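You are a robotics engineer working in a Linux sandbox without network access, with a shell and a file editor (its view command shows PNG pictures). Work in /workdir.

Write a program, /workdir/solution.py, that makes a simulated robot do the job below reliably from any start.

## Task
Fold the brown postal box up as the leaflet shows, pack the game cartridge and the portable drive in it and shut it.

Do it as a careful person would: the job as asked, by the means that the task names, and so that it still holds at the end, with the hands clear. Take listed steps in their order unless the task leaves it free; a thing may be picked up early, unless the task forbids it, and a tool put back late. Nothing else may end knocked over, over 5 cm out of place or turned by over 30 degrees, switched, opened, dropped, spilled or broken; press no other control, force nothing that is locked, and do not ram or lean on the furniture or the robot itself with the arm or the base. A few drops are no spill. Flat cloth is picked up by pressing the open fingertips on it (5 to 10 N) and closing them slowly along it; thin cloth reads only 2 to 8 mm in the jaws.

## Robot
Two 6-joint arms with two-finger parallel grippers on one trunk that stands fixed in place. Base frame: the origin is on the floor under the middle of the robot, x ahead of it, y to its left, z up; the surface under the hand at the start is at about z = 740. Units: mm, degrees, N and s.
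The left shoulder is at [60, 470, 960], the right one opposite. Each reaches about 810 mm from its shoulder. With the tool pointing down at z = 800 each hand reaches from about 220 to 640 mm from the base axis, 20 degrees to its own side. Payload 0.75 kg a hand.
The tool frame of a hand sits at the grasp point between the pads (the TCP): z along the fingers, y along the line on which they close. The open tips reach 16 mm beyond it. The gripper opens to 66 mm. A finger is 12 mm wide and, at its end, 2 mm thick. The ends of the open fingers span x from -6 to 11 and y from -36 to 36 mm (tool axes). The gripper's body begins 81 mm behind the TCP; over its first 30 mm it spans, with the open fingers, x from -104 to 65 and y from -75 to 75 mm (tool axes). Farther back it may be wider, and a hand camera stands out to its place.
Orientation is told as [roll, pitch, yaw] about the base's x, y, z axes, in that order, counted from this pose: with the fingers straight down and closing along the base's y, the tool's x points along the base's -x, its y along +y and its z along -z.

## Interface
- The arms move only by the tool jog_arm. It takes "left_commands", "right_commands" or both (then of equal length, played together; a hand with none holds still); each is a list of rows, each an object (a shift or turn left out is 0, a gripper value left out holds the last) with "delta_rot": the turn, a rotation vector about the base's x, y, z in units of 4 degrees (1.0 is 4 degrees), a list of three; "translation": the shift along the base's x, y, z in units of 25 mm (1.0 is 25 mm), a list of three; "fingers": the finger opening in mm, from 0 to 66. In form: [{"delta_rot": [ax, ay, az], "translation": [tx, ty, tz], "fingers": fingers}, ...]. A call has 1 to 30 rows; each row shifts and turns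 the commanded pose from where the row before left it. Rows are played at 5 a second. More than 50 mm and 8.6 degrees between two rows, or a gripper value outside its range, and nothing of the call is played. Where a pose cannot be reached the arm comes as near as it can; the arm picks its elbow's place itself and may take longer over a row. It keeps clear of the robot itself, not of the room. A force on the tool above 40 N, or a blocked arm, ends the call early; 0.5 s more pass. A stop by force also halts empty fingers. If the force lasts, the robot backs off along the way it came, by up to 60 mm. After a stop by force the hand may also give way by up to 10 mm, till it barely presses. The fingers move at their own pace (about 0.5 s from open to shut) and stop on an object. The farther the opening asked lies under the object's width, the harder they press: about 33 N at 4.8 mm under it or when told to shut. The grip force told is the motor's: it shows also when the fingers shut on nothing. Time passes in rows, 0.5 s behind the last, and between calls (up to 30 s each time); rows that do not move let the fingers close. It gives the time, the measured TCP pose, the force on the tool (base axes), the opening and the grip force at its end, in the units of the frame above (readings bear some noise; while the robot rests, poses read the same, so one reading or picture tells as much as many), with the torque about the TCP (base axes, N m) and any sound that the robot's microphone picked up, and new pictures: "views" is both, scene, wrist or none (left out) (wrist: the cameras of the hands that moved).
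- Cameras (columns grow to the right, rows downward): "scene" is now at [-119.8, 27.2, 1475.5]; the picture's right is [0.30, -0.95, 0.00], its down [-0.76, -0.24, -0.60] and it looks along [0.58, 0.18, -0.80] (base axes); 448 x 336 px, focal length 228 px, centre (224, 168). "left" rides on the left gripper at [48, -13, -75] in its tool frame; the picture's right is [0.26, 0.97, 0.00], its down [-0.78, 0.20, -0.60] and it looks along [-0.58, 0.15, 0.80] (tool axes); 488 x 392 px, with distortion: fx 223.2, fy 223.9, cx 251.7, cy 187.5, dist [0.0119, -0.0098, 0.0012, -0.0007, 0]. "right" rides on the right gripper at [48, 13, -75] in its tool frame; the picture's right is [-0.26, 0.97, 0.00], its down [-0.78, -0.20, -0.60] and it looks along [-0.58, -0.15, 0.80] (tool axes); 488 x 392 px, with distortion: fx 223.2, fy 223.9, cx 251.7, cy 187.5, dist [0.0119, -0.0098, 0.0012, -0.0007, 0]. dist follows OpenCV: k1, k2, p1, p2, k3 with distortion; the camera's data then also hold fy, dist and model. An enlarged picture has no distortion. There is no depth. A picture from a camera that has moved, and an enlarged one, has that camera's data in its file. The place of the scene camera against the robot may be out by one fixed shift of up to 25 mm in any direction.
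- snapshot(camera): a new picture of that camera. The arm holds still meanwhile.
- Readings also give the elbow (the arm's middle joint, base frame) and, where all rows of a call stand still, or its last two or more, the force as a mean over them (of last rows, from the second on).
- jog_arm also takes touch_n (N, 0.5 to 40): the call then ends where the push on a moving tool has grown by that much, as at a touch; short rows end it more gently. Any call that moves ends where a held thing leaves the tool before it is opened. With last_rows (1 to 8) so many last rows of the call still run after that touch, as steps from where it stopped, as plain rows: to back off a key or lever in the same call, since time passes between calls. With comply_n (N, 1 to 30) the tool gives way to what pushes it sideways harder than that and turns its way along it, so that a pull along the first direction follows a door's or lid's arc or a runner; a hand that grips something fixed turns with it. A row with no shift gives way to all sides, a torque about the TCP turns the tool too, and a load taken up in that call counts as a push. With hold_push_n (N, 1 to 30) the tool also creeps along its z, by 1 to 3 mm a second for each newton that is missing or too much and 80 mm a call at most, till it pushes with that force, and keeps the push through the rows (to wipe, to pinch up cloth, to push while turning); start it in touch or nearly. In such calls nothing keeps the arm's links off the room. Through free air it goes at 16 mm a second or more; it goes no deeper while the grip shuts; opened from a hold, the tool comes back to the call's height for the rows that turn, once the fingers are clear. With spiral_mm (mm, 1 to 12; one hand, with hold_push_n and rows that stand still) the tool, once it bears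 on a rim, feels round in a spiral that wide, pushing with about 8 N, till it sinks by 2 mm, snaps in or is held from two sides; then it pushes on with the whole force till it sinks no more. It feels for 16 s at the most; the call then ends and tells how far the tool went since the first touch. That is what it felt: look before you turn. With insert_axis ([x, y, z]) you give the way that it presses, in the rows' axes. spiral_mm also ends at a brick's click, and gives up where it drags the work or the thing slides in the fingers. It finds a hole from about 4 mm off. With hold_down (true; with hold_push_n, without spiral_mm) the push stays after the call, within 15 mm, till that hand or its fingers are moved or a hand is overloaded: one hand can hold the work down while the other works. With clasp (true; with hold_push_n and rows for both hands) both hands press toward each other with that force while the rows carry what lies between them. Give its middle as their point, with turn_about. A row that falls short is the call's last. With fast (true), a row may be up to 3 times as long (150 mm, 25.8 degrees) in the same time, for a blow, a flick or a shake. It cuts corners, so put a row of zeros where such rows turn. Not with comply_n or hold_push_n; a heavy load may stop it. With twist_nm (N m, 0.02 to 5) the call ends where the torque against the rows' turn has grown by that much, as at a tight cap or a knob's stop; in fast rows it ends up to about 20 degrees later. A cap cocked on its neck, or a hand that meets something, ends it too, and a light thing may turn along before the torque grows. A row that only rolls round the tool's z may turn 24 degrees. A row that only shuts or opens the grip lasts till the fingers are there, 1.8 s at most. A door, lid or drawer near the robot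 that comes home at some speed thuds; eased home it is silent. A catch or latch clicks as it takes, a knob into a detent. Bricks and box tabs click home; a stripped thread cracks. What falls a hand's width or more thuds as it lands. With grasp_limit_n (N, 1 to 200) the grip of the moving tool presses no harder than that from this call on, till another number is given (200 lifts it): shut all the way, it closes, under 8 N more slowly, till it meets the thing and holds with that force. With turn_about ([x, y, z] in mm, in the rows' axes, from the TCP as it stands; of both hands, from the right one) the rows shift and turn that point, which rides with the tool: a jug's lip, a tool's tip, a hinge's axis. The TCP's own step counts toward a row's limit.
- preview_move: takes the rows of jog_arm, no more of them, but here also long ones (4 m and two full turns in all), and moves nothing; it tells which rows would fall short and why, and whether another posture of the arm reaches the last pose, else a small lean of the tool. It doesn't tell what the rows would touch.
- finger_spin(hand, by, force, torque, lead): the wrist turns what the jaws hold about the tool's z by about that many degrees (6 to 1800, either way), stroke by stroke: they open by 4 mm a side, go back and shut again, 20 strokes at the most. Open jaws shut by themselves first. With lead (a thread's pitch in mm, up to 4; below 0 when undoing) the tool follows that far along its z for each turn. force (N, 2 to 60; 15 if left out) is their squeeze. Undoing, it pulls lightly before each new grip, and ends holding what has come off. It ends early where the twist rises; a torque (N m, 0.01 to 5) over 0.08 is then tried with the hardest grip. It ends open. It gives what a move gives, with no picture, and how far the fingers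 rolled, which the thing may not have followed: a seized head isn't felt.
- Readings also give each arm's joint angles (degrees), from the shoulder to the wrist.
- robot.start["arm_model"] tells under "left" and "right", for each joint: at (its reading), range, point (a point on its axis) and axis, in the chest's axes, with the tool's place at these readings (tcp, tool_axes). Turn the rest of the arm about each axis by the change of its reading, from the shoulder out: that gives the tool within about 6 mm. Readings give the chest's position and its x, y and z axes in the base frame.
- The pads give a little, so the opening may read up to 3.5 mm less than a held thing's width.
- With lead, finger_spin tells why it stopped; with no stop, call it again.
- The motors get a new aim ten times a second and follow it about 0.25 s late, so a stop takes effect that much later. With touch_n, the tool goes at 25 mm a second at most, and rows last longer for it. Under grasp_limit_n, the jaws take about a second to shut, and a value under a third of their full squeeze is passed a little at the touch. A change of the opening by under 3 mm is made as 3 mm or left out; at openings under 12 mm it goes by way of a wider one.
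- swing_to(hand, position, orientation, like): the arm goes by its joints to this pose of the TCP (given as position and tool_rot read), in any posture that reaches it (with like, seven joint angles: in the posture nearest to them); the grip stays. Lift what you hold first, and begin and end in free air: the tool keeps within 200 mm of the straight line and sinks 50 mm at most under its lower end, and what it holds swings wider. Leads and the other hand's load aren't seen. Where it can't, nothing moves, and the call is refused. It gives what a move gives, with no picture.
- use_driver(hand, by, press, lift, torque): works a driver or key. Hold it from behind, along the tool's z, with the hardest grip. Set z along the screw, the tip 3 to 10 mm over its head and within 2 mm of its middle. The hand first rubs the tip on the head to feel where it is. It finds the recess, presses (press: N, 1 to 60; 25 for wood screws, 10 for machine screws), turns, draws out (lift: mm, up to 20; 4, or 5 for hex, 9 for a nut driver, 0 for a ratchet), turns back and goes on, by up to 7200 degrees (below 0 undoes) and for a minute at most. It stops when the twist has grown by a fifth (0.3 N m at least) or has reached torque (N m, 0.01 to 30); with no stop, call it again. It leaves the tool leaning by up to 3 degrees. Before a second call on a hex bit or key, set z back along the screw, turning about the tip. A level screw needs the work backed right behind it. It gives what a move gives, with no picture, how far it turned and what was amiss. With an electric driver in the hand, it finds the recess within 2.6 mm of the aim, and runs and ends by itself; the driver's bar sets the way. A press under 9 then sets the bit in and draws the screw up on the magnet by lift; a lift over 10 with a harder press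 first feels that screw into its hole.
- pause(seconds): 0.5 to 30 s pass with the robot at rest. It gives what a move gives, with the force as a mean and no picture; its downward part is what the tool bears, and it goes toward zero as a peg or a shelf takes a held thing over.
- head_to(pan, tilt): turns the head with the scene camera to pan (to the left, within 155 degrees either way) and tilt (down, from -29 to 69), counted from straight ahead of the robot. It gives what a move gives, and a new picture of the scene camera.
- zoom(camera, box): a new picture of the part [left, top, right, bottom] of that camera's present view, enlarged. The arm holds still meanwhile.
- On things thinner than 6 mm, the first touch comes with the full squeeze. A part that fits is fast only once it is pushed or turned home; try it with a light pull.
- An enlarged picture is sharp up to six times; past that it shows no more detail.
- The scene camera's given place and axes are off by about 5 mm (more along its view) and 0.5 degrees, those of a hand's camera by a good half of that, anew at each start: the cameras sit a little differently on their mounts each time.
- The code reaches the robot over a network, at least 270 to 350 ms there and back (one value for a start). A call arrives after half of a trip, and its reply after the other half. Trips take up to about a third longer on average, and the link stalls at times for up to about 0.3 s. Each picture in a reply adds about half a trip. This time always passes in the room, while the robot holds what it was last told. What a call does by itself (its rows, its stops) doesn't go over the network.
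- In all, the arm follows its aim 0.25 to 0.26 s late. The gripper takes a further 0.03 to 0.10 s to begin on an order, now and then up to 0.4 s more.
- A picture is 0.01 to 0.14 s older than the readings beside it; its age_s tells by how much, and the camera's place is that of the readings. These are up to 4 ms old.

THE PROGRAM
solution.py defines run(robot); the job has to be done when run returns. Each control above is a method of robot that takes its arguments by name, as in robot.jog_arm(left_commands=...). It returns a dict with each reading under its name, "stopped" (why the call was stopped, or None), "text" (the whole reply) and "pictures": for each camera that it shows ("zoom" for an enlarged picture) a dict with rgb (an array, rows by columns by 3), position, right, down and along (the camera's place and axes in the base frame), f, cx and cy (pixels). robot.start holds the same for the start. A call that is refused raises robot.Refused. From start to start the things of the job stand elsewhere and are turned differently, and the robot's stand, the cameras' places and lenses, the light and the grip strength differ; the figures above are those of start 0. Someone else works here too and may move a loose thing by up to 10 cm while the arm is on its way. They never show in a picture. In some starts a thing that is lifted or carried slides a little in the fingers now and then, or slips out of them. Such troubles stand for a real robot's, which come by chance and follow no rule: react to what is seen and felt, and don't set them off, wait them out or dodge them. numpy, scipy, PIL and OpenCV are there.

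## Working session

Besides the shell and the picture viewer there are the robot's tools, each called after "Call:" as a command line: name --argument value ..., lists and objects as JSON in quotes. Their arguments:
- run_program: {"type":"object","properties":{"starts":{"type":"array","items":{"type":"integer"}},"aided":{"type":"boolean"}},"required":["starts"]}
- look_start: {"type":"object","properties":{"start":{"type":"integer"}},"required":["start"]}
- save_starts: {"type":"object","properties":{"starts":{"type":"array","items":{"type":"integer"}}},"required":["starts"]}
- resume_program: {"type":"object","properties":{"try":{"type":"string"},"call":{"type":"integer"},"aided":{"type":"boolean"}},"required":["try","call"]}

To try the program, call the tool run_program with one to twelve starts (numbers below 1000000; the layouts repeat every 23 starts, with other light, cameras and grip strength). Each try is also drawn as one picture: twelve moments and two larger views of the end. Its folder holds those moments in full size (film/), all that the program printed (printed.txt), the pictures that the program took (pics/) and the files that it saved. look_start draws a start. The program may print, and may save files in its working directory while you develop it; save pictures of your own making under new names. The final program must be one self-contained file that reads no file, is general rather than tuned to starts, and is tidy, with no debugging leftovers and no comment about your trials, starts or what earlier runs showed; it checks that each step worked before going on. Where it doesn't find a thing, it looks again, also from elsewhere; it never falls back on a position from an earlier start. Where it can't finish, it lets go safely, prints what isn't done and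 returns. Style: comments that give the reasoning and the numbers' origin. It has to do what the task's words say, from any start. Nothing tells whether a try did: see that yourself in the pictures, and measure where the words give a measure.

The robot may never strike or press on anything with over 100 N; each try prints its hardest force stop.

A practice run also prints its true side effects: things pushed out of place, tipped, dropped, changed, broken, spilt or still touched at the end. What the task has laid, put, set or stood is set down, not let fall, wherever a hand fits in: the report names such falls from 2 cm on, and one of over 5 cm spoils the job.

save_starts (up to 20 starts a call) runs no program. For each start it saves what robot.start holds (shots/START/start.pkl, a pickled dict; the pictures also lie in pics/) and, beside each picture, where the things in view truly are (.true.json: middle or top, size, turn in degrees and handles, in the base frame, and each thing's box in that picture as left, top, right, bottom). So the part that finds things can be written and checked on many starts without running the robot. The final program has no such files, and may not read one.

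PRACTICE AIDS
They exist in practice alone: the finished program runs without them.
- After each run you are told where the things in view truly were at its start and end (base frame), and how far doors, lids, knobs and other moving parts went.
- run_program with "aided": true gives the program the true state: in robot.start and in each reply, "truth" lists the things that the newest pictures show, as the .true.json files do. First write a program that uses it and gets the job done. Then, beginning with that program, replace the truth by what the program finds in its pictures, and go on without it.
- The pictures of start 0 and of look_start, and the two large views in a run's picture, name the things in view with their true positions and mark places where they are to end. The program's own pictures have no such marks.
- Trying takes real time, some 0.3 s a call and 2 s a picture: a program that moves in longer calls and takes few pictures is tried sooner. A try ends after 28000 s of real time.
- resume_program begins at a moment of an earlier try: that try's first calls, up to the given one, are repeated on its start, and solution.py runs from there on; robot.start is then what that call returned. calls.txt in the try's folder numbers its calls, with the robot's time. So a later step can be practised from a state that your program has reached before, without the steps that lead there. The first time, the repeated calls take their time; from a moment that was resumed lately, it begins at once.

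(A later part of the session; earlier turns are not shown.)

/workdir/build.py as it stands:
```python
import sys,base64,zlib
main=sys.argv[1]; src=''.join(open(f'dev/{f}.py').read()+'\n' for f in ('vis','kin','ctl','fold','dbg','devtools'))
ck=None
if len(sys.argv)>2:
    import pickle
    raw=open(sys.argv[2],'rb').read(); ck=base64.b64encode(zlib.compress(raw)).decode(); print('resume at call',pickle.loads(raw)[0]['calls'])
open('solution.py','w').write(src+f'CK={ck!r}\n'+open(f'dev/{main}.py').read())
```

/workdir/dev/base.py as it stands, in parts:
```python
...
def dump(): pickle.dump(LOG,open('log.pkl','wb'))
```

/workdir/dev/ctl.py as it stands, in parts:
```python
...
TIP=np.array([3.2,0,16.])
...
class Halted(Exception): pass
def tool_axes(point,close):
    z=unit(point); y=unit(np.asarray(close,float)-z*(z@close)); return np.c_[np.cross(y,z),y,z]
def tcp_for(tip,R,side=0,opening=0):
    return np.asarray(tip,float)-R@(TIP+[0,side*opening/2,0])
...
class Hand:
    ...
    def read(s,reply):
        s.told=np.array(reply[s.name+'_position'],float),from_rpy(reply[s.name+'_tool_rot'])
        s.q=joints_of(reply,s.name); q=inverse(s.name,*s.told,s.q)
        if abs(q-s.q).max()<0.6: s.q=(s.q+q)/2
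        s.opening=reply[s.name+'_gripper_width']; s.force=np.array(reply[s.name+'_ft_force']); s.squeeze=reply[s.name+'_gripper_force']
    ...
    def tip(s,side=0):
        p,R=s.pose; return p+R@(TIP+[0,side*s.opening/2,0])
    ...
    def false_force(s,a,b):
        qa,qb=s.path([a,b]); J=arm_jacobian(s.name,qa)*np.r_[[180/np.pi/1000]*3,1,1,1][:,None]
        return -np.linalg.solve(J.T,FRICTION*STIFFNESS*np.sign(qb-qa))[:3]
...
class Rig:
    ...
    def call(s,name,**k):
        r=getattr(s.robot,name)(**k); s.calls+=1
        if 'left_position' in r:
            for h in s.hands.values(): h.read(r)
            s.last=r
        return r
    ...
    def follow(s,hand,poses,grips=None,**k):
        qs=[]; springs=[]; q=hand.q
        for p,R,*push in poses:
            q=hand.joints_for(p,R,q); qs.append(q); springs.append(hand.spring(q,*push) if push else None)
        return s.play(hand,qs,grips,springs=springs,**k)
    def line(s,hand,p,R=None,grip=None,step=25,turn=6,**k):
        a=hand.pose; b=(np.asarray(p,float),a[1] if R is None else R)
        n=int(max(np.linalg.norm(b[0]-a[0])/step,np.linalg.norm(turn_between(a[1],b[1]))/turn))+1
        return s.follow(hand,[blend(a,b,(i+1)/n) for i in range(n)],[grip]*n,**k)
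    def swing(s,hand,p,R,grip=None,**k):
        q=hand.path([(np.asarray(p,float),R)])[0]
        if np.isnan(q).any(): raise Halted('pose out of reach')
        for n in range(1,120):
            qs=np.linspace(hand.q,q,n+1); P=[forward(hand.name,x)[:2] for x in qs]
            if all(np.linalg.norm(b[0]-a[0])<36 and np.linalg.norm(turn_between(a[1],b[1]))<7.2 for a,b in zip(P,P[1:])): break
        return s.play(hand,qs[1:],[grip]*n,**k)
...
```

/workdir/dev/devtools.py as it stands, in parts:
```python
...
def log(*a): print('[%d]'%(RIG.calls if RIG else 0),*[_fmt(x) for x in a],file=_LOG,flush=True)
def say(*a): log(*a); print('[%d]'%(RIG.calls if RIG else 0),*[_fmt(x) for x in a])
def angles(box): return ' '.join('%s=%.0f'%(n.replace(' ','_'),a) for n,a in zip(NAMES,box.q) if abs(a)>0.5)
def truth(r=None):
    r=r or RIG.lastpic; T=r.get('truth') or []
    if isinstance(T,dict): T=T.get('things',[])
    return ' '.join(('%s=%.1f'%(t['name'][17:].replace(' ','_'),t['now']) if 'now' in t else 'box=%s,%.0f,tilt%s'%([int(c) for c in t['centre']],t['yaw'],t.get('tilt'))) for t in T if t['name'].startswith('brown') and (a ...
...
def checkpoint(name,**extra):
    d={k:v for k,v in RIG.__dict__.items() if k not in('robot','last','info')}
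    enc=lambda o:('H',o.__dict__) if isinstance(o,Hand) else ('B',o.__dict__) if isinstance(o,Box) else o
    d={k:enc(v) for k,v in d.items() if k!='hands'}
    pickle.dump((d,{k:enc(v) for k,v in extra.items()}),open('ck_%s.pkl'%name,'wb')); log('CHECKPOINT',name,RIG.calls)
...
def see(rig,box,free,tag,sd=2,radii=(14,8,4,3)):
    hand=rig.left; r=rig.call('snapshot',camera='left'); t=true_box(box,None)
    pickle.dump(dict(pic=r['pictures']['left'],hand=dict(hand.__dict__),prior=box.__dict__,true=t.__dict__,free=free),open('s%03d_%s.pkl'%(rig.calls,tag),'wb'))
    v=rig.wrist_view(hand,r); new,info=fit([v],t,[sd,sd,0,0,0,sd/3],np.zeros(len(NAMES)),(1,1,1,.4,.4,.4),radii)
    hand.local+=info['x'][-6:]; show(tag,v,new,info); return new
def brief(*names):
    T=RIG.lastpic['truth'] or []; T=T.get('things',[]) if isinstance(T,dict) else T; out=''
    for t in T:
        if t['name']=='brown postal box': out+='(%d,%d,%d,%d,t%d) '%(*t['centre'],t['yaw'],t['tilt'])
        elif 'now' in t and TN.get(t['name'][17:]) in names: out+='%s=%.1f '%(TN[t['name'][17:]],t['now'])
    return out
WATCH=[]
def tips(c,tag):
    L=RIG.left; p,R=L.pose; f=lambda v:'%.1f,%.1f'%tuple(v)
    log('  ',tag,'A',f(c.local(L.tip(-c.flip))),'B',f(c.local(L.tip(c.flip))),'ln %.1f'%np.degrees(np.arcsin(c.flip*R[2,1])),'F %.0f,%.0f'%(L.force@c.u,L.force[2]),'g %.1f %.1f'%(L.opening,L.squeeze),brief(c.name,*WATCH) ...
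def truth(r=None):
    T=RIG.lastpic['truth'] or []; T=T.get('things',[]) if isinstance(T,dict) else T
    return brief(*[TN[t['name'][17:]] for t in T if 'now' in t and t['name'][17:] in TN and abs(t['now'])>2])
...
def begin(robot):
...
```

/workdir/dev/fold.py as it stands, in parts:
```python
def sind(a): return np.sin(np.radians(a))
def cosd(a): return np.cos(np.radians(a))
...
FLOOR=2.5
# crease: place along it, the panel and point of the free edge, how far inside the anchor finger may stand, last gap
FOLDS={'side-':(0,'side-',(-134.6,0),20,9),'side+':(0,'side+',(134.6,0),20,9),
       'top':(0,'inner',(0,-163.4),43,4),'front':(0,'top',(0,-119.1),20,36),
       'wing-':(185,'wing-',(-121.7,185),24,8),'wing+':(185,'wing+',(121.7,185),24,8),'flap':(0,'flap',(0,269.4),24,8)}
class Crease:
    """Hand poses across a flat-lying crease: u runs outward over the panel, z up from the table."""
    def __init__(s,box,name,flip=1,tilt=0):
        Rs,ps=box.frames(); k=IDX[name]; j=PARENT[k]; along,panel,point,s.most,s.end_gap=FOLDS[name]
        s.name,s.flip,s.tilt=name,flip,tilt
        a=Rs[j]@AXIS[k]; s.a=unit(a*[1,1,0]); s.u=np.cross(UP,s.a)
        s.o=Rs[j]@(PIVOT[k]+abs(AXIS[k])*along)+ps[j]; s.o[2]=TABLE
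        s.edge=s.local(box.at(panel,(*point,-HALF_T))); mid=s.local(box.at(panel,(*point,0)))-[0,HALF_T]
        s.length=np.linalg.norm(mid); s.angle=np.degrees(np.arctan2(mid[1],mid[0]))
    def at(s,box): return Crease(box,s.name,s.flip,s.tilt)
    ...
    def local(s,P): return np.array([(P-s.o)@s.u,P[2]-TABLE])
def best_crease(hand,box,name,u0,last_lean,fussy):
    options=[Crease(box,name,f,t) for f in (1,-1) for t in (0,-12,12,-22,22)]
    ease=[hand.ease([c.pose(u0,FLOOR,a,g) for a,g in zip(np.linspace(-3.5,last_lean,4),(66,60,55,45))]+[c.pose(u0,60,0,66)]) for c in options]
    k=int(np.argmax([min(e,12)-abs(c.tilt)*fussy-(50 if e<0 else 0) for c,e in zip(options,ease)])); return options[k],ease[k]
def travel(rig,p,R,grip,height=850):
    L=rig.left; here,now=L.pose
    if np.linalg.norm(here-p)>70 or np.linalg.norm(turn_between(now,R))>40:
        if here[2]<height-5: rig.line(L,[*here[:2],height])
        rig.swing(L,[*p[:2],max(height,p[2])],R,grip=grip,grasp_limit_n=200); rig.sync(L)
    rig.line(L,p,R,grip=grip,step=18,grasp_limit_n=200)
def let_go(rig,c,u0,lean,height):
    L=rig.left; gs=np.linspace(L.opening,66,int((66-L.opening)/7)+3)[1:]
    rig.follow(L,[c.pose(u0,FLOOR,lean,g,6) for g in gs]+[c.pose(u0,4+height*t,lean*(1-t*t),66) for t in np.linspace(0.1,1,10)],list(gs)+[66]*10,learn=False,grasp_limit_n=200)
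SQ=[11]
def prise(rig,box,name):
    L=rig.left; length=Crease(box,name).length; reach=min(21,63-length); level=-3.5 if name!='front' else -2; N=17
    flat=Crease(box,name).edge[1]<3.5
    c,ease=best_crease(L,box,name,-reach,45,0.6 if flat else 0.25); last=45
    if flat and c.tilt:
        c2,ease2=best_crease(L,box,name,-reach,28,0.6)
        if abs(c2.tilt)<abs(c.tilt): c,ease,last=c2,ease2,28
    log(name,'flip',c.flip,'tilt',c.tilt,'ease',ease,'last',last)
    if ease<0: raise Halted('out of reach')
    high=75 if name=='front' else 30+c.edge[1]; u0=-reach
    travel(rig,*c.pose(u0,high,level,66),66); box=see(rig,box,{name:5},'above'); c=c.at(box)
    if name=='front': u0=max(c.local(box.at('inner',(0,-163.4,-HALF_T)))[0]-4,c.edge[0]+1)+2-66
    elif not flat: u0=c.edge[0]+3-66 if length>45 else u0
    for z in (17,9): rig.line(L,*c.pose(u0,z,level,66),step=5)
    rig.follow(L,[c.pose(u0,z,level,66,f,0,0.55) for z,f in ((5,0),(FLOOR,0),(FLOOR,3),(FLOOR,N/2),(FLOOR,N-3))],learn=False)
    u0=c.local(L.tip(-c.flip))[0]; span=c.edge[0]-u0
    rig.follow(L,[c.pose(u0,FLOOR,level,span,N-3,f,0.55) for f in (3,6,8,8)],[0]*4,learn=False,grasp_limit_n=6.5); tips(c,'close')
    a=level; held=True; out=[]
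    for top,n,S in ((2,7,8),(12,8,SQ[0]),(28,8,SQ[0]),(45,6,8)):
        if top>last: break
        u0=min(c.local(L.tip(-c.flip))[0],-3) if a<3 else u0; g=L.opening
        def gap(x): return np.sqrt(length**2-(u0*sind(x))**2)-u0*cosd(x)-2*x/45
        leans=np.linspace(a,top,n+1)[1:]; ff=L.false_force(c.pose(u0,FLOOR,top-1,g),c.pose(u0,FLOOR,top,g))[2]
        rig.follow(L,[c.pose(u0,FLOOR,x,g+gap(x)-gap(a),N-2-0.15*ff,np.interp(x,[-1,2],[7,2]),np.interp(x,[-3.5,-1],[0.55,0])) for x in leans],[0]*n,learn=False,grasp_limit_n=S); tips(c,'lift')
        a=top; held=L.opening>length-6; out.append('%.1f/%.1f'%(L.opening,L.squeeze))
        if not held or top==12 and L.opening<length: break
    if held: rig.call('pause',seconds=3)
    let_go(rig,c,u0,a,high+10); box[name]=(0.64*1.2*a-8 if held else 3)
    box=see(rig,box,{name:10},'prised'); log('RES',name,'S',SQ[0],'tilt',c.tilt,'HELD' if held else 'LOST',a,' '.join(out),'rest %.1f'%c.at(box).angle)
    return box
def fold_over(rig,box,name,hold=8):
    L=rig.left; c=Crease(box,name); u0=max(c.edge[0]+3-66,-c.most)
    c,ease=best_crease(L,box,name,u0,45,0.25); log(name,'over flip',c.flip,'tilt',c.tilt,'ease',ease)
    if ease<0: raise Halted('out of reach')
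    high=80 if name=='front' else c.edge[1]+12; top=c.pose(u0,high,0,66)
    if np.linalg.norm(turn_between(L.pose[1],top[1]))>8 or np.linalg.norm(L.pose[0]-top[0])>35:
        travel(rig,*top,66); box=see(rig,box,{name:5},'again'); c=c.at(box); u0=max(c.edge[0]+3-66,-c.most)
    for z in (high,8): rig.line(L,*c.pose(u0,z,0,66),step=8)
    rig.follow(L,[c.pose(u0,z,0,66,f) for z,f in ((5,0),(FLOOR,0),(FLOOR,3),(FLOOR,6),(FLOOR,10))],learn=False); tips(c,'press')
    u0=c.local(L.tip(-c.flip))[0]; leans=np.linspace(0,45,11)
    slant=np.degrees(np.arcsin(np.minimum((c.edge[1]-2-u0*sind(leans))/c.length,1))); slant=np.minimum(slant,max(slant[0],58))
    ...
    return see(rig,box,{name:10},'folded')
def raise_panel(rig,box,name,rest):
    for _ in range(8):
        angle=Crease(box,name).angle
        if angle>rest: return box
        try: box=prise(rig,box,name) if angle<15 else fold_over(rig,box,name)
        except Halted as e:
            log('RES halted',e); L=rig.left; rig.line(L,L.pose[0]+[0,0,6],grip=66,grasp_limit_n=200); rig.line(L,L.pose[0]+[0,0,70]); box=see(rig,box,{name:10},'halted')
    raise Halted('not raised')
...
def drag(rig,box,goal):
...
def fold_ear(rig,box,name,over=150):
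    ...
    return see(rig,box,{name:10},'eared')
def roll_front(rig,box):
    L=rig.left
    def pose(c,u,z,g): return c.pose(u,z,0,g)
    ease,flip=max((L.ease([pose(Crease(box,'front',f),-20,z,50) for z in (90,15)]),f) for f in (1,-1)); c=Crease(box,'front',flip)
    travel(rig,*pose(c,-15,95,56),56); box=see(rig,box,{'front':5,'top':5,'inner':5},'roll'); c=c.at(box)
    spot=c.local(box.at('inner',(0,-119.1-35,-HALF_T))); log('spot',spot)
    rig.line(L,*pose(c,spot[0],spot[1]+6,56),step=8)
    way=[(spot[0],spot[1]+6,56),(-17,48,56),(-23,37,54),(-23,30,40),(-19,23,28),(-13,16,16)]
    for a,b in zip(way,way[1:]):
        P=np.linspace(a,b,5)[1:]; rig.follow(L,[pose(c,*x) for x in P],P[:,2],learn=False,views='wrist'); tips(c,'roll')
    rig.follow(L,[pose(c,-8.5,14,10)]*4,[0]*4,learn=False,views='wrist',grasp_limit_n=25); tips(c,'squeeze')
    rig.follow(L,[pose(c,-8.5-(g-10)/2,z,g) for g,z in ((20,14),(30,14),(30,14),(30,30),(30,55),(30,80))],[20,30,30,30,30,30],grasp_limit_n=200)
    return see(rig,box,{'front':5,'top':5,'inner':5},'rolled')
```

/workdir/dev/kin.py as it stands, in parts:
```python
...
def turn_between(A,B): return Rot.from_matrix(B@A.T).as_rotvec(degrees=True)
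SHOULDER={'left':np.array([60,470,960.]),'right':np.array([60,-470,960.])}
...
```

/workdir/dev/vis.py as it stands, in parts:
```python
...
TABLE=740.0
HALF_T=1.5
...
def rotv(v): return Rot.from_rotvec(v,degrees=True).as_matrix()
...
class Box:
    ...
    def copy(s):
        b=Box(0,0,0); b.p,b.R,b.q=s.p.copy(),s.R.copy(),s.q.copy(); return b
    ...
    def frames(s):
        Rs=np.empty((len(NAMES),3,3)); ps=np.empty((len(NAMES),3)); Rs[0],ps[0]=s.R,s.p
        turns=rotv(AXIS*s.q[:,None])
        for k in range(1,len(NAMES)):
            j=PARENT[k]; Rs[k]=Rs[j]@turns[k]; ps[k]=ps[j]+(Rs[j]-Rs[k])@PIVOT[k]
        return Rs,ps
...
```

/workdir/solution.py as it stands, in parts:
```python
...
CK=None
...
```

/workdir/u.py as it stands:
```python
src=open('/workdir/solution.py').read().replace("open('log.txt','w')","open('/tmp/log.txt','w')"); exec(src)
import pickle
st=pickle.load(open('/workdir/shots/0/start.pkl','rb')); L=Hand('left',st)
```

```bash
cd /workdir; cp dev/fold.py dev/fold_049.py; python3 - <<'E'
s=open('dev/fold.py').read()
s=s.replace("""FOLDS={'side-':(0,'side-',(-134.6,0),20,9),'side+':(0,'side+',(134.6,0),20,9),
       'top':(0,'inner',(0,-163.4),43,4),'front':(0,'top',(0,-119.1),20,36),
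       'wing-':(185,'wing-',(-121.7,185),24,8),'wing+':(185,'wing+',(121.7,185),24,8),'flap':(0,'flap',(0,269.4),24,8)}""",
"""FOLDS={'side-':(0,'side-',(-134.6,0),30,152),'side+':(0,'side+',(134.6,0),30,152),
       'top':(0,'inner',(0,-163.4),32,175),'front':(0,'top',(0,-119.1),20,0),
       'wing-':(185,'wing-',(-121.7,185),26,148),'wing+':(185,'wing+',(121.7,185),26,148),'flap':(0,'flap',(0,269.4),32,172)}""")
s=s.replace("s.most,s.end_gap=FOLDS","s.most,s.over=FOLDS")
a=s.index('def prise('); b=s.index('def raise_panel(')
s=s[:a]+'''def prise(rig,box,name):
    L=rig.left; length=Crease(box,name).length; reach=min(21,63-length); level=-2.4; N=16
    flat=Crease(box,name).edge[1]<3.5
    c,ease=best_crease(L,box,name,-reach,45,1.0 if flat else 0.25); last=45
    if flat and c.tilt:
        c2,ease2=best_crease(L,box,name,-reach,28,1.0)
        if abs(c2.tilt)<abs(c.tilt): c,ease,last=c2,ease2,28
    log(name,'flip',c.flip,'tilt',c.tilt,'ease',ease,'last',last)
    if ease<0: raise Halted('out of reach')
    high=75 if name=='front' else 30+c.edge[1]; u0=-reach
    travel(rig,*c.pose(u0,high,level,66),66); box=see(rig,box,{name:5},'above'); c=c.at(box)
    if name=='front': u0=max(c.local(box.at('inner',(0,-163.4,-HALF_T)))[0]-4,c.edge[0]+1)+2-66
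    elif not flat: u0=c.edge[0]+3-66 if length>45 else u0
    g=min(66,c.edge[0]+3-u0) if name!='front' else 66
    for z in (17,9): rig.line(L,*c.pose(u0,z,level,g),grip=g,step=5)
    rig.follow(L,[c.pose(u0,z,level,g,f,0,0.3) for z,f in ((5,0),(FLOOR,0),(FLOOR,3),(FLOOR,N/2),(FLOOR,N-3))],learn=False)
    for _ in range(3):
        tips(c,'down'); step=c.local(L.tip(-c.flip))[1]-c.local(L.tip(c.flip))[1]
        if 1.7<step<2.7: break
        level+=np.degrees((step-2.2)/g)*1.2; rig.follow(L,[c.pose(u0,FLOOR,level,g,N-3,0,0.3)],learn=False)
    u0=c.local(L.tip(-c.flip))[0]; span=c.edge[0]-u0
    rig.follow(L,[c.pose(u0,FLOOR,level,span,N-3,0,0.3)]*4,[0]*4,learn=False,grasp_limit_n=6.5); tips(c,'close')
    a=level; held=True; out=[]
    for top,n,S in ((12,12,9),(28,8,SQ[0]),(45,6,8)):
        if top>last: break
        u0=min(c.local(L.tip(-c.flip))[0],-3) if a<3 else u0; g=L.opening
        def gap(x): return np.sqrt(length**2-(u0*sind(x))**2)-u0*cosd(x)-2*x/45
        leans=a+(top-a)*np.linspace(0,1,n+1)[1:]**(1.5 if a<0 else 1); ff=L.false_force(c.pose(u0,FLOOR,top-1,g),c.pose(u0,FLOOR,top,g))[2]
        rig.follow(L,[c.pose(u0,FLOOR,x,g+gap(x)-gap(a),N-1-0.15*ff,np.interp(x,[-2,2],[0,2]),np.interp(x,[level,level+2],[0.3,0])) for x in leans],[0]*n,learn=False,grasp_limit_n=S); tips(c,'lift')
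        a=top; held=L.opening>length-6; out.append('%.1f/%.1f'%(L.opening,L.squeeze))
        if not held or top==12 and L.opening<length: break
    if held: rig.call('pause',seconds=3)
    let_go(rig,c,u0,a,high+10); box[name]=(0.64*1.2*a-8 if held else 3)
    box=see(rig,box,{name:10},'prised'); log('RES',name,'S',SQ[0],'tilt',c.tilt,'HELD' if held else 'LOST',a,' '.join(out),'rest %.1f'%c.at(box).angle)
    return box
def fold_over(rig,box,name,hold=8):
    L=rig.left; c=Crease(box,name); u0=max(c.edge[0]+3-66,-c.most)
    c,ease=best_crease(L,box,name,u0,45,0.25); log(name,'over flip',c.flip,'tilt',c.tilt,'ease',ease)
    if ease<0: raise Halted('out of reach')
    high=80 if name=='front' else c.edge[1]+12; top=c.pose(u0,high,0,66)
    if np.linalg.norm(turn_between(L.pose[1],top[1]))>8 or np.linalg.norm(L.pose[0]-top[0])>45:
        travel(rig,*top,66); box=see(rig,box,{name:5},'again'); c=c.at(box); u0=max(c.edge[0]+3-66,-c.most)
    for z in (high,8): rig.line(L,*c.pose(u0,z,0,66),step=8)
    rig.follow(L,[c.pose(u0,z,0,66,f) for z,f in ((5,0),(FLOOR,0),(FLOOR,3),(FLOOR,6),(FLOOR,10))],learn=False); tips(c,'press')
    u0=c.local(L.tip(-c.flip))[0]; leans=np.linspace(0,45,11)
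    slant=np.degrees(np.arcsin(np.minimum((c.edge[1]-2-u0*sind(leans))/c.length,1))); slant=np.minimum(slant,max(slant[0],58))
    if name=='front': slant=np.minimum(slant,93-leans)
    gs=np.minimum(c.length*cosd(slant)-u0*cosd(leans)-0.0875*c.edge[1]+1.5*sind(slant)-2*leans/45,64)
    rig.follow(L,[c.pose(u0,FLOOR,0,gs[0],12)]*3,[gs[0]-5]*3,learn=False,grasp_limit_n=5)
    rig.follow(L,[c.pose(u0,FLOOR,a,g,12,1) for a,g in zip(leans[1:],gs[1:])],gs[1:]-3,learn=False); tips(c,'lean %.0f %.1f'%(slant[-1],gs[-1]))
    done=slant[-1]>49 and name!='front'
    if done:
        slope=np.tan(np.radians(180-c.over)); end=max((0.2-slope*u0)/(0.68+0.73*slope),5)
        gs=np.linspace(min(L.opening,gs[-1]+2),end-1.5,int((gs[-1]-end)/4)+3)[1:]
        for part,force in ((gs[:2],7),(gs[2:],11)):
            rig.follow(L,[c.pose(u0,FLOOR,45,max(g,end+1),12,1) for g in part],part,learn=False,grasp_limit_n=force); tips(c,'shut %.1f'%part[-1])
            if L.opening>part[-1]+5: break
    rig.call('pause',seconds=hold if done or name=='front' else 1); let_go(rig,c,u0,45,75 if name in('front','top') else 55); box[name]=80 if done else 50
    return see(rig,box,{name:10},'folded')
'''+s[b:]
a=s.index('def roll_front(')
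s=s[:a]+'''def folded(box,**angles):
    b=box.copy()
    for name,angle in angles.items(): b[name]=angle
    return b
def roll_front(rig,box):
    L=rig.left
    def pose(c,u,z,g): return c.pose(u,z,0,g)
    ease,flip=max((L.ease([pose(Crease(box,'front',f),-20,z,50) for z in (90,15)]),f) for f in (1,-1)); c=Crease(box,'front',flip)
    travel(rig,*pose(c,-5,95,44),44); box=see(rig,box,{'front':5,'top':5,'inner':5},'roll'); c=c.at(box)
    def spot(front,more): return c.local(folded(box,front=front,inner=box['inner']+more).at('inner',(0,-119.1-36,-HALF_T)))
    rise=np.array([spot(box['front']+t*(93-box['front']),14*t**0.6) for t in np.linspace(0,1,13)])+np.outer(np.linspace(1,0,13),[2.8,0])
    rig.line(L,*pose(c,rise[0,0],rise[0,1]+5,44),step=8)
    for part in (rise[:7],rise[7:]):
        rig.follow(L,[pose(c,*x,44) for x in part],learn=False,views='scene'); tips(c,'rise')
    first=93+box['top']+box['inner']+14
    way=[(1.0-36*cosd(a-180)-np.interp(a,[220,262],[3,5]),np.interp(a,[220,262],[55,53])-36*sind(a-180)) for a in np.linspace(first,264,19)]
    for part in (way[:6],way[6:12],way[12:]):
        rig.follow(L,[pose(c,u,z,0.5-u) for u,z in part],[0.5-u for u,z in part],learn=False,views='scene',grasp_limit_n=15); tips(c,'roll')
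        if c.local(L.tip(-flip))[1]>part[-1][1]+6: log('RES jammed'); break
    else:
        squeeze(rig,c,17,30,0)
    return unhand(rig,c,box)
def squeeze(rig,c,z,force,press):
    L=rig.left
    rig.follow(L,[c.pose(-8.5,z,0,10)]*6,[0]*6,learn=False,views='scene',grasp_limit_n=force); tips(c,'squeeze')
    if press:
        rig.follow(L,[c.pose(-8.5,z-4*t,0,10,press*t,0,0.5) for t in np.linspace(0.2,1,5)],learn=False,views='scene'); tips(c,'drag down')
    rig.call('pause',seconds=4)
def unhand(rig,c,box):
    L=rig.left; z=c.local(L.tip())[1]
    way=[(-16,z,20),(-24,z+3,30),(-34,z+8,44),(-44,z+14,60),(-47,z+24,66),(-47,z+40,66),(-44,75,66),(-40,90,66)]
    rig.follow(L,[c.pose(u,z,0,g) for u,z,g in way],[g for u,z,g in way],grasp_limit_n=200)
    return see(rig,box,{'front':5,'top':5,'inner':5},'rolled')
def press_top(rig,box,force=26,inward=1):
    L=rig.left
    def pose(box,flip,u,z,press=None):
        c=Crease(box,'front'); R=tool_axes(-UP,c.a*flip); P=c.o+c.u*u+UP*z
        return (tcp_for(P,R),R) if press is None else (tcp_for(P,R),R,-UP*press-c.u*inward*press/force,P)
    ease,flip=max((L.ease([pose(box,f,0,z) for z in (90,50)]),f) for f in (1,-1))
    travel(rig,*pose(box,flip,0,90),30); box=see(rig,box,{'front':5,'top':5,'inner':5},'press'); c=Crease(box,'front')
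    def apex(front,top):
        b=folded(box,front=front,top=top); return c.local(b.at('top',(0,-119.1,0)))+[1.5,1.5]
    way=[apex(box['front']+t*(92-box['front']),box['top']) for t in (0,0.33,0.67,1)]+[apex(92,box['top']+t*(90-box['top'])) for t in np.linspace(0.2,1,5)]
    forces=[0,2,4,6,10,14,18,22,force]
    for z in (12,4): rig.line(L,*pose(box,flip,way[0][0],way[0][1]+z),step=6)
    for a,b in ((0,4),(4,7),(7,9)):
        rig.follow(L,[pose(box,flip,*x,f) for x,f in zip(way[a:b],forces[a:b])],learn=False,views='scene'); log('   press',c.local(L.tip()),L.force,brief('front',*WATCH))
    rig.call('pause',seconds=4)
    rig.follow(L,[pose(box,flip,*way[-1],f) for f in (15,5)]+[pose(box,flip,way[-1][0],z) for z in (55,62,75,90)],learn=False)
    return see(rig,box,{'front':5,'top':5,'inner':5},'pressed')
def resqueeze(rig,box,force,press):
    L=rig.left
    ease,flip=max((L.ease([Crease(box,'front',f).pose(-20,z,0,50) for z in (90,15)]),f) for f in (1,-1)); c=Crease(box,'front',flip)
    travel(rig,*c.pose(-46,85,0,66),66); box=see(rig,box,{'front':5,'top':5,'inner':5},'again'); c=c.at(box)
    rig.line(L,*c.pose(-46,22,0,66),step=10)
    way=[(-38,22,50),(-30,21,36),(-22,20,26),(-15,19,18)]
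    rig.follow(L,[c.pose(u,z,0,g) for u,z,g in way],[g for u,z,g in way],learn=False,grasp_limit_n=15)
    squeeze(rig,c,19,force,press); return unhand(rig,c,box)
def item_pose(x,y,yaw,z):
    R=tool_axes(-UP,np.array([-sind(yaw),cosd(yaw),0])); return tcp_for([x,y,z],R),R
def pull_closer(rig,item):
    L=rig.left; at=np.array([item[0],item[1],TABLE+16]); out=(at-SHOULDER['left'])*[1,1,0]; far=np.linalg.norm(out); out/=far
    R=tool_axes(out*sind(35)-UP*cosd(35),np.cross(UP,out)); end=at-out*(far-545)
    def pose(P,z,press=None):
        foot=P+UP*z; p=tcp_for(foot+R[:,0]*4.75*np.sign(R[2,0]),R)
        return (p,R) if press is None else (p,R,-UP*press,foot)
    travel(rig,*pose(at,40),26); rig.line(L,*pose(at,5),step=8)
    rig.follow(L,[pose(at,0,f) for f in (0,3,6)]+[pose(P,0,6) for P in np.linspace(at,end,12)]+[pose(end,z) for z in (5,15,40)],learn=False)
    return (*end[:2],item[2])
def pack(rig,box,name,item,width,across):
    L=rig.left
    def grips(item): return max((L.ease([item_pose(item[0],item[1],item[2]+f,z) for z in (830,745)]),f) for f in (0,180))
    if grips(item)[0]<0: item=pull_closer(rig,item)
    turn=grips(item)[1]; travel(rig,*item_pose(item[0],item[1],item[2]+turn,810),66); item=see_item(rig,name,item)
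    x,y,yaw=item[0],item[1],item[2]+turn
    for z in (768,745): rig.line(L,*item_pose(x,y,yaw,z),step=10)
    rig.follow(L,[item_pose(x,y,yaw,745)]*5,[0]*5,grasp_limit_n=25); low=L.tip()[2]-TABLE; log('gripped',L.opening,L.squeeze,low)
    X,Y,_=box.at('base',(across,3,0))
    ease,yaw2=max((L.ease([item_pose(X,Y,box.yaw+f,z) for z in (830,748)]),box.yaw+f) for f in (90,270))
    rig.line(L,*item_pose(x,y,yaw,815),step=15); rig.swing(L,*item_pose(X,Y,yaw2,815)); log('carried',L.opening)
    for z in (800,757): rig.line(L,*item_pose(X,Y,yaw2,z),step=8)
    rig.line(L,*item_pose(X,Y,yaw2,TABLE+low+2.5),step=4)
    rig.follow(L,[item_pose(X,Y,yaw2,TABLE+low+z) for z in (2.5,2.5,2.5,10,25,45,70)],[width+6]*7,grasp_limit_n=200)
    return see(rig,box,{},'packed')
def flap_pose(box,flip,tilt,depth=13):
    Rs,ps=box.frames(); k=IDX['flap']; R=tool_axes(rotv(Rs[k][:,2]*tilt)@-Rs[k][:,1],flip*Rs[k][:,2])
    return tcp_for(Rs[k]@[0,269.4-depth,0]+ps[k],R),R
def lift_lid(rig,box,total=90):
    L=rig.left
    def raised(a): return folded(box,back=0.6*a,lid=0.4*a,flap=box['flap']-min(a/5,10))
    ease,flip,tilt=max((min(L.ease([flap_pose(raised(a),f,t) for a in np.linspace(0,total,7)]),15)-abs(t)*0.1,f,t) for f in (1,-1) for t in (0,20,-20)); log('lid',ease,flip,tilt)
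    travel(rig,*flap_pose(box,flip,tilt,-40),30); box=see(rig,box,{'flap':5},'flap')
    for d in (-8,13): rig.line(L,*flap_pose(box,flip,tilt,d),step=8)
    rig.follow(L,[flap_pose(box,flip,tilt)]*3,[0]*3,grasp_limit_n=15)
    rig.follow(L,[flap_pose(raised(a),flip,tilt) for a in np.linspace(0,total,25)[1:]],learn=False,views='scene'); log('lifted',truth())
    rig.call('pause',seconds=7); rest=0.64*total-11
    rig.follow(L,[flap_pose(raised(a),flip,tilt) for a in np.linspace(total,rest,12)[1:]],learn=False)
    box=raised(rest); rig.follow(L,[flap_pose(box,flip,tilt,d) for d in (13,13,13,0,-15,-30,-45)],[30]*7,grasp_limit_n=200)
    return see(rig,box,{'back':10,'lid':10,'flap':5},'lid')
def lid_pose(box,flip,ahead=0,above=0,press=None):
    forward_=-box.R[:,1]; a=max(box['back']+box['lid'],106); R=tool_axes(-UP,box.R[:,0]*flip)
    corner=box.at('lid',(0,230.2,-HALF_T))+12*(forward_*cosd(a)-UP*sind(a))+forward_*ahead+UP*above
    p=tcp_for(corner-forward_*4.75*np.clip((180-a)/30,0,1),R)
    return (p,R) if press is None else (p,R,-UP*press,corner)
def shut_lid(rig,box,force=14):
    L=rig.left
    def way(box):
        b0,l0=box['back'],box['lid']
        return [folded(box,back=b0+t*(92-b0),lid=l0+t*(max(l0,45)-l0)) for t in np.linspace(0,1,22)]+[folded(box,back=92,lid=l) for l in np.linspace(max(l0,45),88,19)[1:]]
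    ease,flip=max((L.ease([lid_pose(b,f) for b in way(box)[::6]]),f) for f in (1,-1)); log('shut',ease,flip)
    travel(rig,*lid_pose(box,flip,-15,50),40,930); box=see(rig,box,{'back':5,'lid':5,'flap':5},'behind'); boxes=way(box)
    rig.line(L,*lid_pose(box,flip,-12),step=10)
    for a,b in ((0,12),(12,22),(22,28),(28,32),(32,36),(36,40)):
        rig.follow(L,[lid_pose(x,flip,min(i/6,3)) for i,x in enumerate(boxes)][a:b],learn=False,views='scene')
        log('   shut',L.tip()-lid_pose(boxes[b-1],flip)[0]-[0,0,-16],L.force,brief('back','lid','flap','wing-','wing+','inner','side-'))
    rig.follow(L,[lid_pose(boxes[-1],flip,3,0,f) for f in (4,8,force)],learn=False,views='scene'); log('   down',L.tip(),L.force,brief('back','lid','flap','wing-','wing+','inner','side-'))
    rig.call('pause',seconds=12)
    rig.follow(L,[lid_pose(boxes[-1],flip,3,0,5)]+[lid_pose(boxes[-1],flip,3,z) for z in (3,10,25,45,70,100)],learn=False,views='scene'); log('RES lid',truth())
    return see(rig,boxes[-1],{'back':5,'lid':5},'shut')
'''
open('dev/fold.py','w').write(s)
s=open('dev/devtools.py').read()
s+='''def true_item(name,T=None):
    T=T or RIG.lastpic['truth']; T=T.get('things',[]) if isinstance(T,dict) else T
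    return next(((*t['centre'][:2],t['yaw']) for t in T if t['name']==name),None)
def see_item(rig,name,item):
    r=rig.call('snapshot',camera='left'); t=true_item(name)
    pickle.dump(dict(pic=r['pictures']['left'],hand=dict(rig.left.__dict__),prior=item,true=t,name=name),open('i%03d.pkl'%rig.calls,'wb')); log('item',name,item,t)
    return item if t is None else (t[0],t[1],item[2]+(t[2]-item[2]+90)%180-90)
'''
open('dev/devtools.py','w').write(s)
E
cat > dev/p1.py <<'E'
LIMIT=2300
def run(robot):
    items={n:true_item(n,robot.start['truth']) for n in ('game cartridge','portable drive')} if not CK else None
    rig,ex=begin(robot); box=ex['box']; L=rig.left; SQ[0]=10; k=int(box.p[0]+box.p[1])
    latched=lambda b:b['top']>75 and b['front']+b['top']+b['inner']>260
    try:
        names=sorted(('side-','side+'),key=lambda n:-(lambda c,e:min(e,12)-abs(c.tilt)*0.6+2*(n=='side-'))(*best_crease(L,box,n,-15,45,0.6)))
        box=raise_panel(rig,box,names[0],83); box=drag(rig,box,Box(385,335,-72))
        box=raise_panel(rig,box,names[1],83); goal=Box(412,305,-42); box=drag(rig,box,goal)
        checkpoint('sides',box=box)
        for name in ('front ear-','back ear-','back ear+','front ear+'): box=fold_ear(rig,box,name)
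        box=drag(rig,box,goal); checkpoint('ears',box=box); WATCH[:]=['inner']
        box=raise_panel(rig,box,'top',82); checkpoint('vee',box=box); WATCH[:]=['top','inner','front ear-','front ear+','side-']
        box=raise_panel(rig,box,'front',50); checkpoint('front',box=box,items=items)
        for step in (roll_front,press_top,lambda r,b:resqueeze(r,b,18,26),lambda r,b:press_top(r,b,30,-3),lambda r,b:resqueeze(r,b,200,26)):
            try: box=step(rig,box)
            except Halted as e:
                log('RES halted',e); rig.line(L,L.pose[0]+[0,0,6],grip=66,grasp_limit_n=200); rig.line(L,L.pose[0]+[0,0,60]); box=see(rig,box,{},'halted')
            log('RES front',box['front'],box['top'],box['inner'])
            if latched(box): break
        checkpoint('rolled',box=box,items=items); WATCH[:]=[]
        box=drag(rig,box,Box(392,295,-47))
        for (name,item),across in zip(sorted(items.items(),key=lambda x:np.hypot(x[1][0]-60,x[1][1]-470)),(-33,33)):
            box=pack(rig,box,name,item,54 if name[0]=='g' else 50,across)
        checkpoint('packed',box=box)
        for name,rest in (('wing-',74),('wing+',74),('flap',94)): box=raise_panel(rig,box,name,rest)
        checkpoint('flaps',box=box)
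        box=lift_lid(rig,box); checkpoint('lifted',box=box)
        box=shut_lid(rig,box); checkpoint('shut',box=box)
    except Halted as e: say('HALT',e)
E
sed -i 's/for _ in range(8):/for _ in range(6):/' dev/fold.py
python3 build.py p1; cat > t.py <<'E'
exec(open('u.py').read())
b=Box(392,295,-47); b['flap']=100
def raised(a): return folded(b,back=0.6*a,lid=0.4*a,flap=b['flap']-min(a/5,10))
print([(f,t,round(L.ease([flap_pose(raised(a),f,t) for a in np.linspace(0,90,7)]))) for f in (1,-1) for t in (0,20,-20)])
for bb,ll in ((28,18),(60,30),(92,45),(92,70),(92,88)):
    x=folded(b,back=bb,lid=ll); print([round(L.ease([lid_pose(x,f)])) for f in (1,-1)], b.R.T@(lid_pose(x,1)[0]+lid_pose(x,1)[1]@TIP-b.p))
for yaw in (-68,-72,-78):
  for x in (368,385,400):
    b=Box(x,335,yaw); print(x,yaw,[round(L.ease([Crease(b,'side+',-1,0).pose(-15,FLOOR,a,55) for a in (0,20,l)])) for l in (28,45)],b.at('flap',(-65,269,0)))
E
python3 t.py
```

```text
[(1, 0, -99), (1, 20, -99), (1, -20, -99), (-1, 0, 27), (-1, 20, -1), (-1, -20, 20)]
[39, 38] [ -0.  197.6  95. ]
[50, 51] [  0.   97.6 148.2]
[42, 42] [ -0.   -9.5 121.5]
[35, 35] [  0.  -35.3  82.3]
[29, 29] [  0.  -43.8  49.6]
368 -68 [7, 8] [593.1 496.  741.5]
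385 -68 [8, 10] [610.1 496.  741.5]
400 -68 [10, 12] [625.1 496.  741.5]
368 -72 [9, 9] [603.7 479.9 741.5]
385 -72 [10, 11] [620.7 479.9 741.5]
400 -72 [12, 13] [635.7 479.9 741.5]
368 -78 [11, 11] [617.6 454.5 741.5]
385 -78 [13, 13] [634.6 454.5 741.5]
400 -78 [14, 15] [649.6 454.5 741.5]
```

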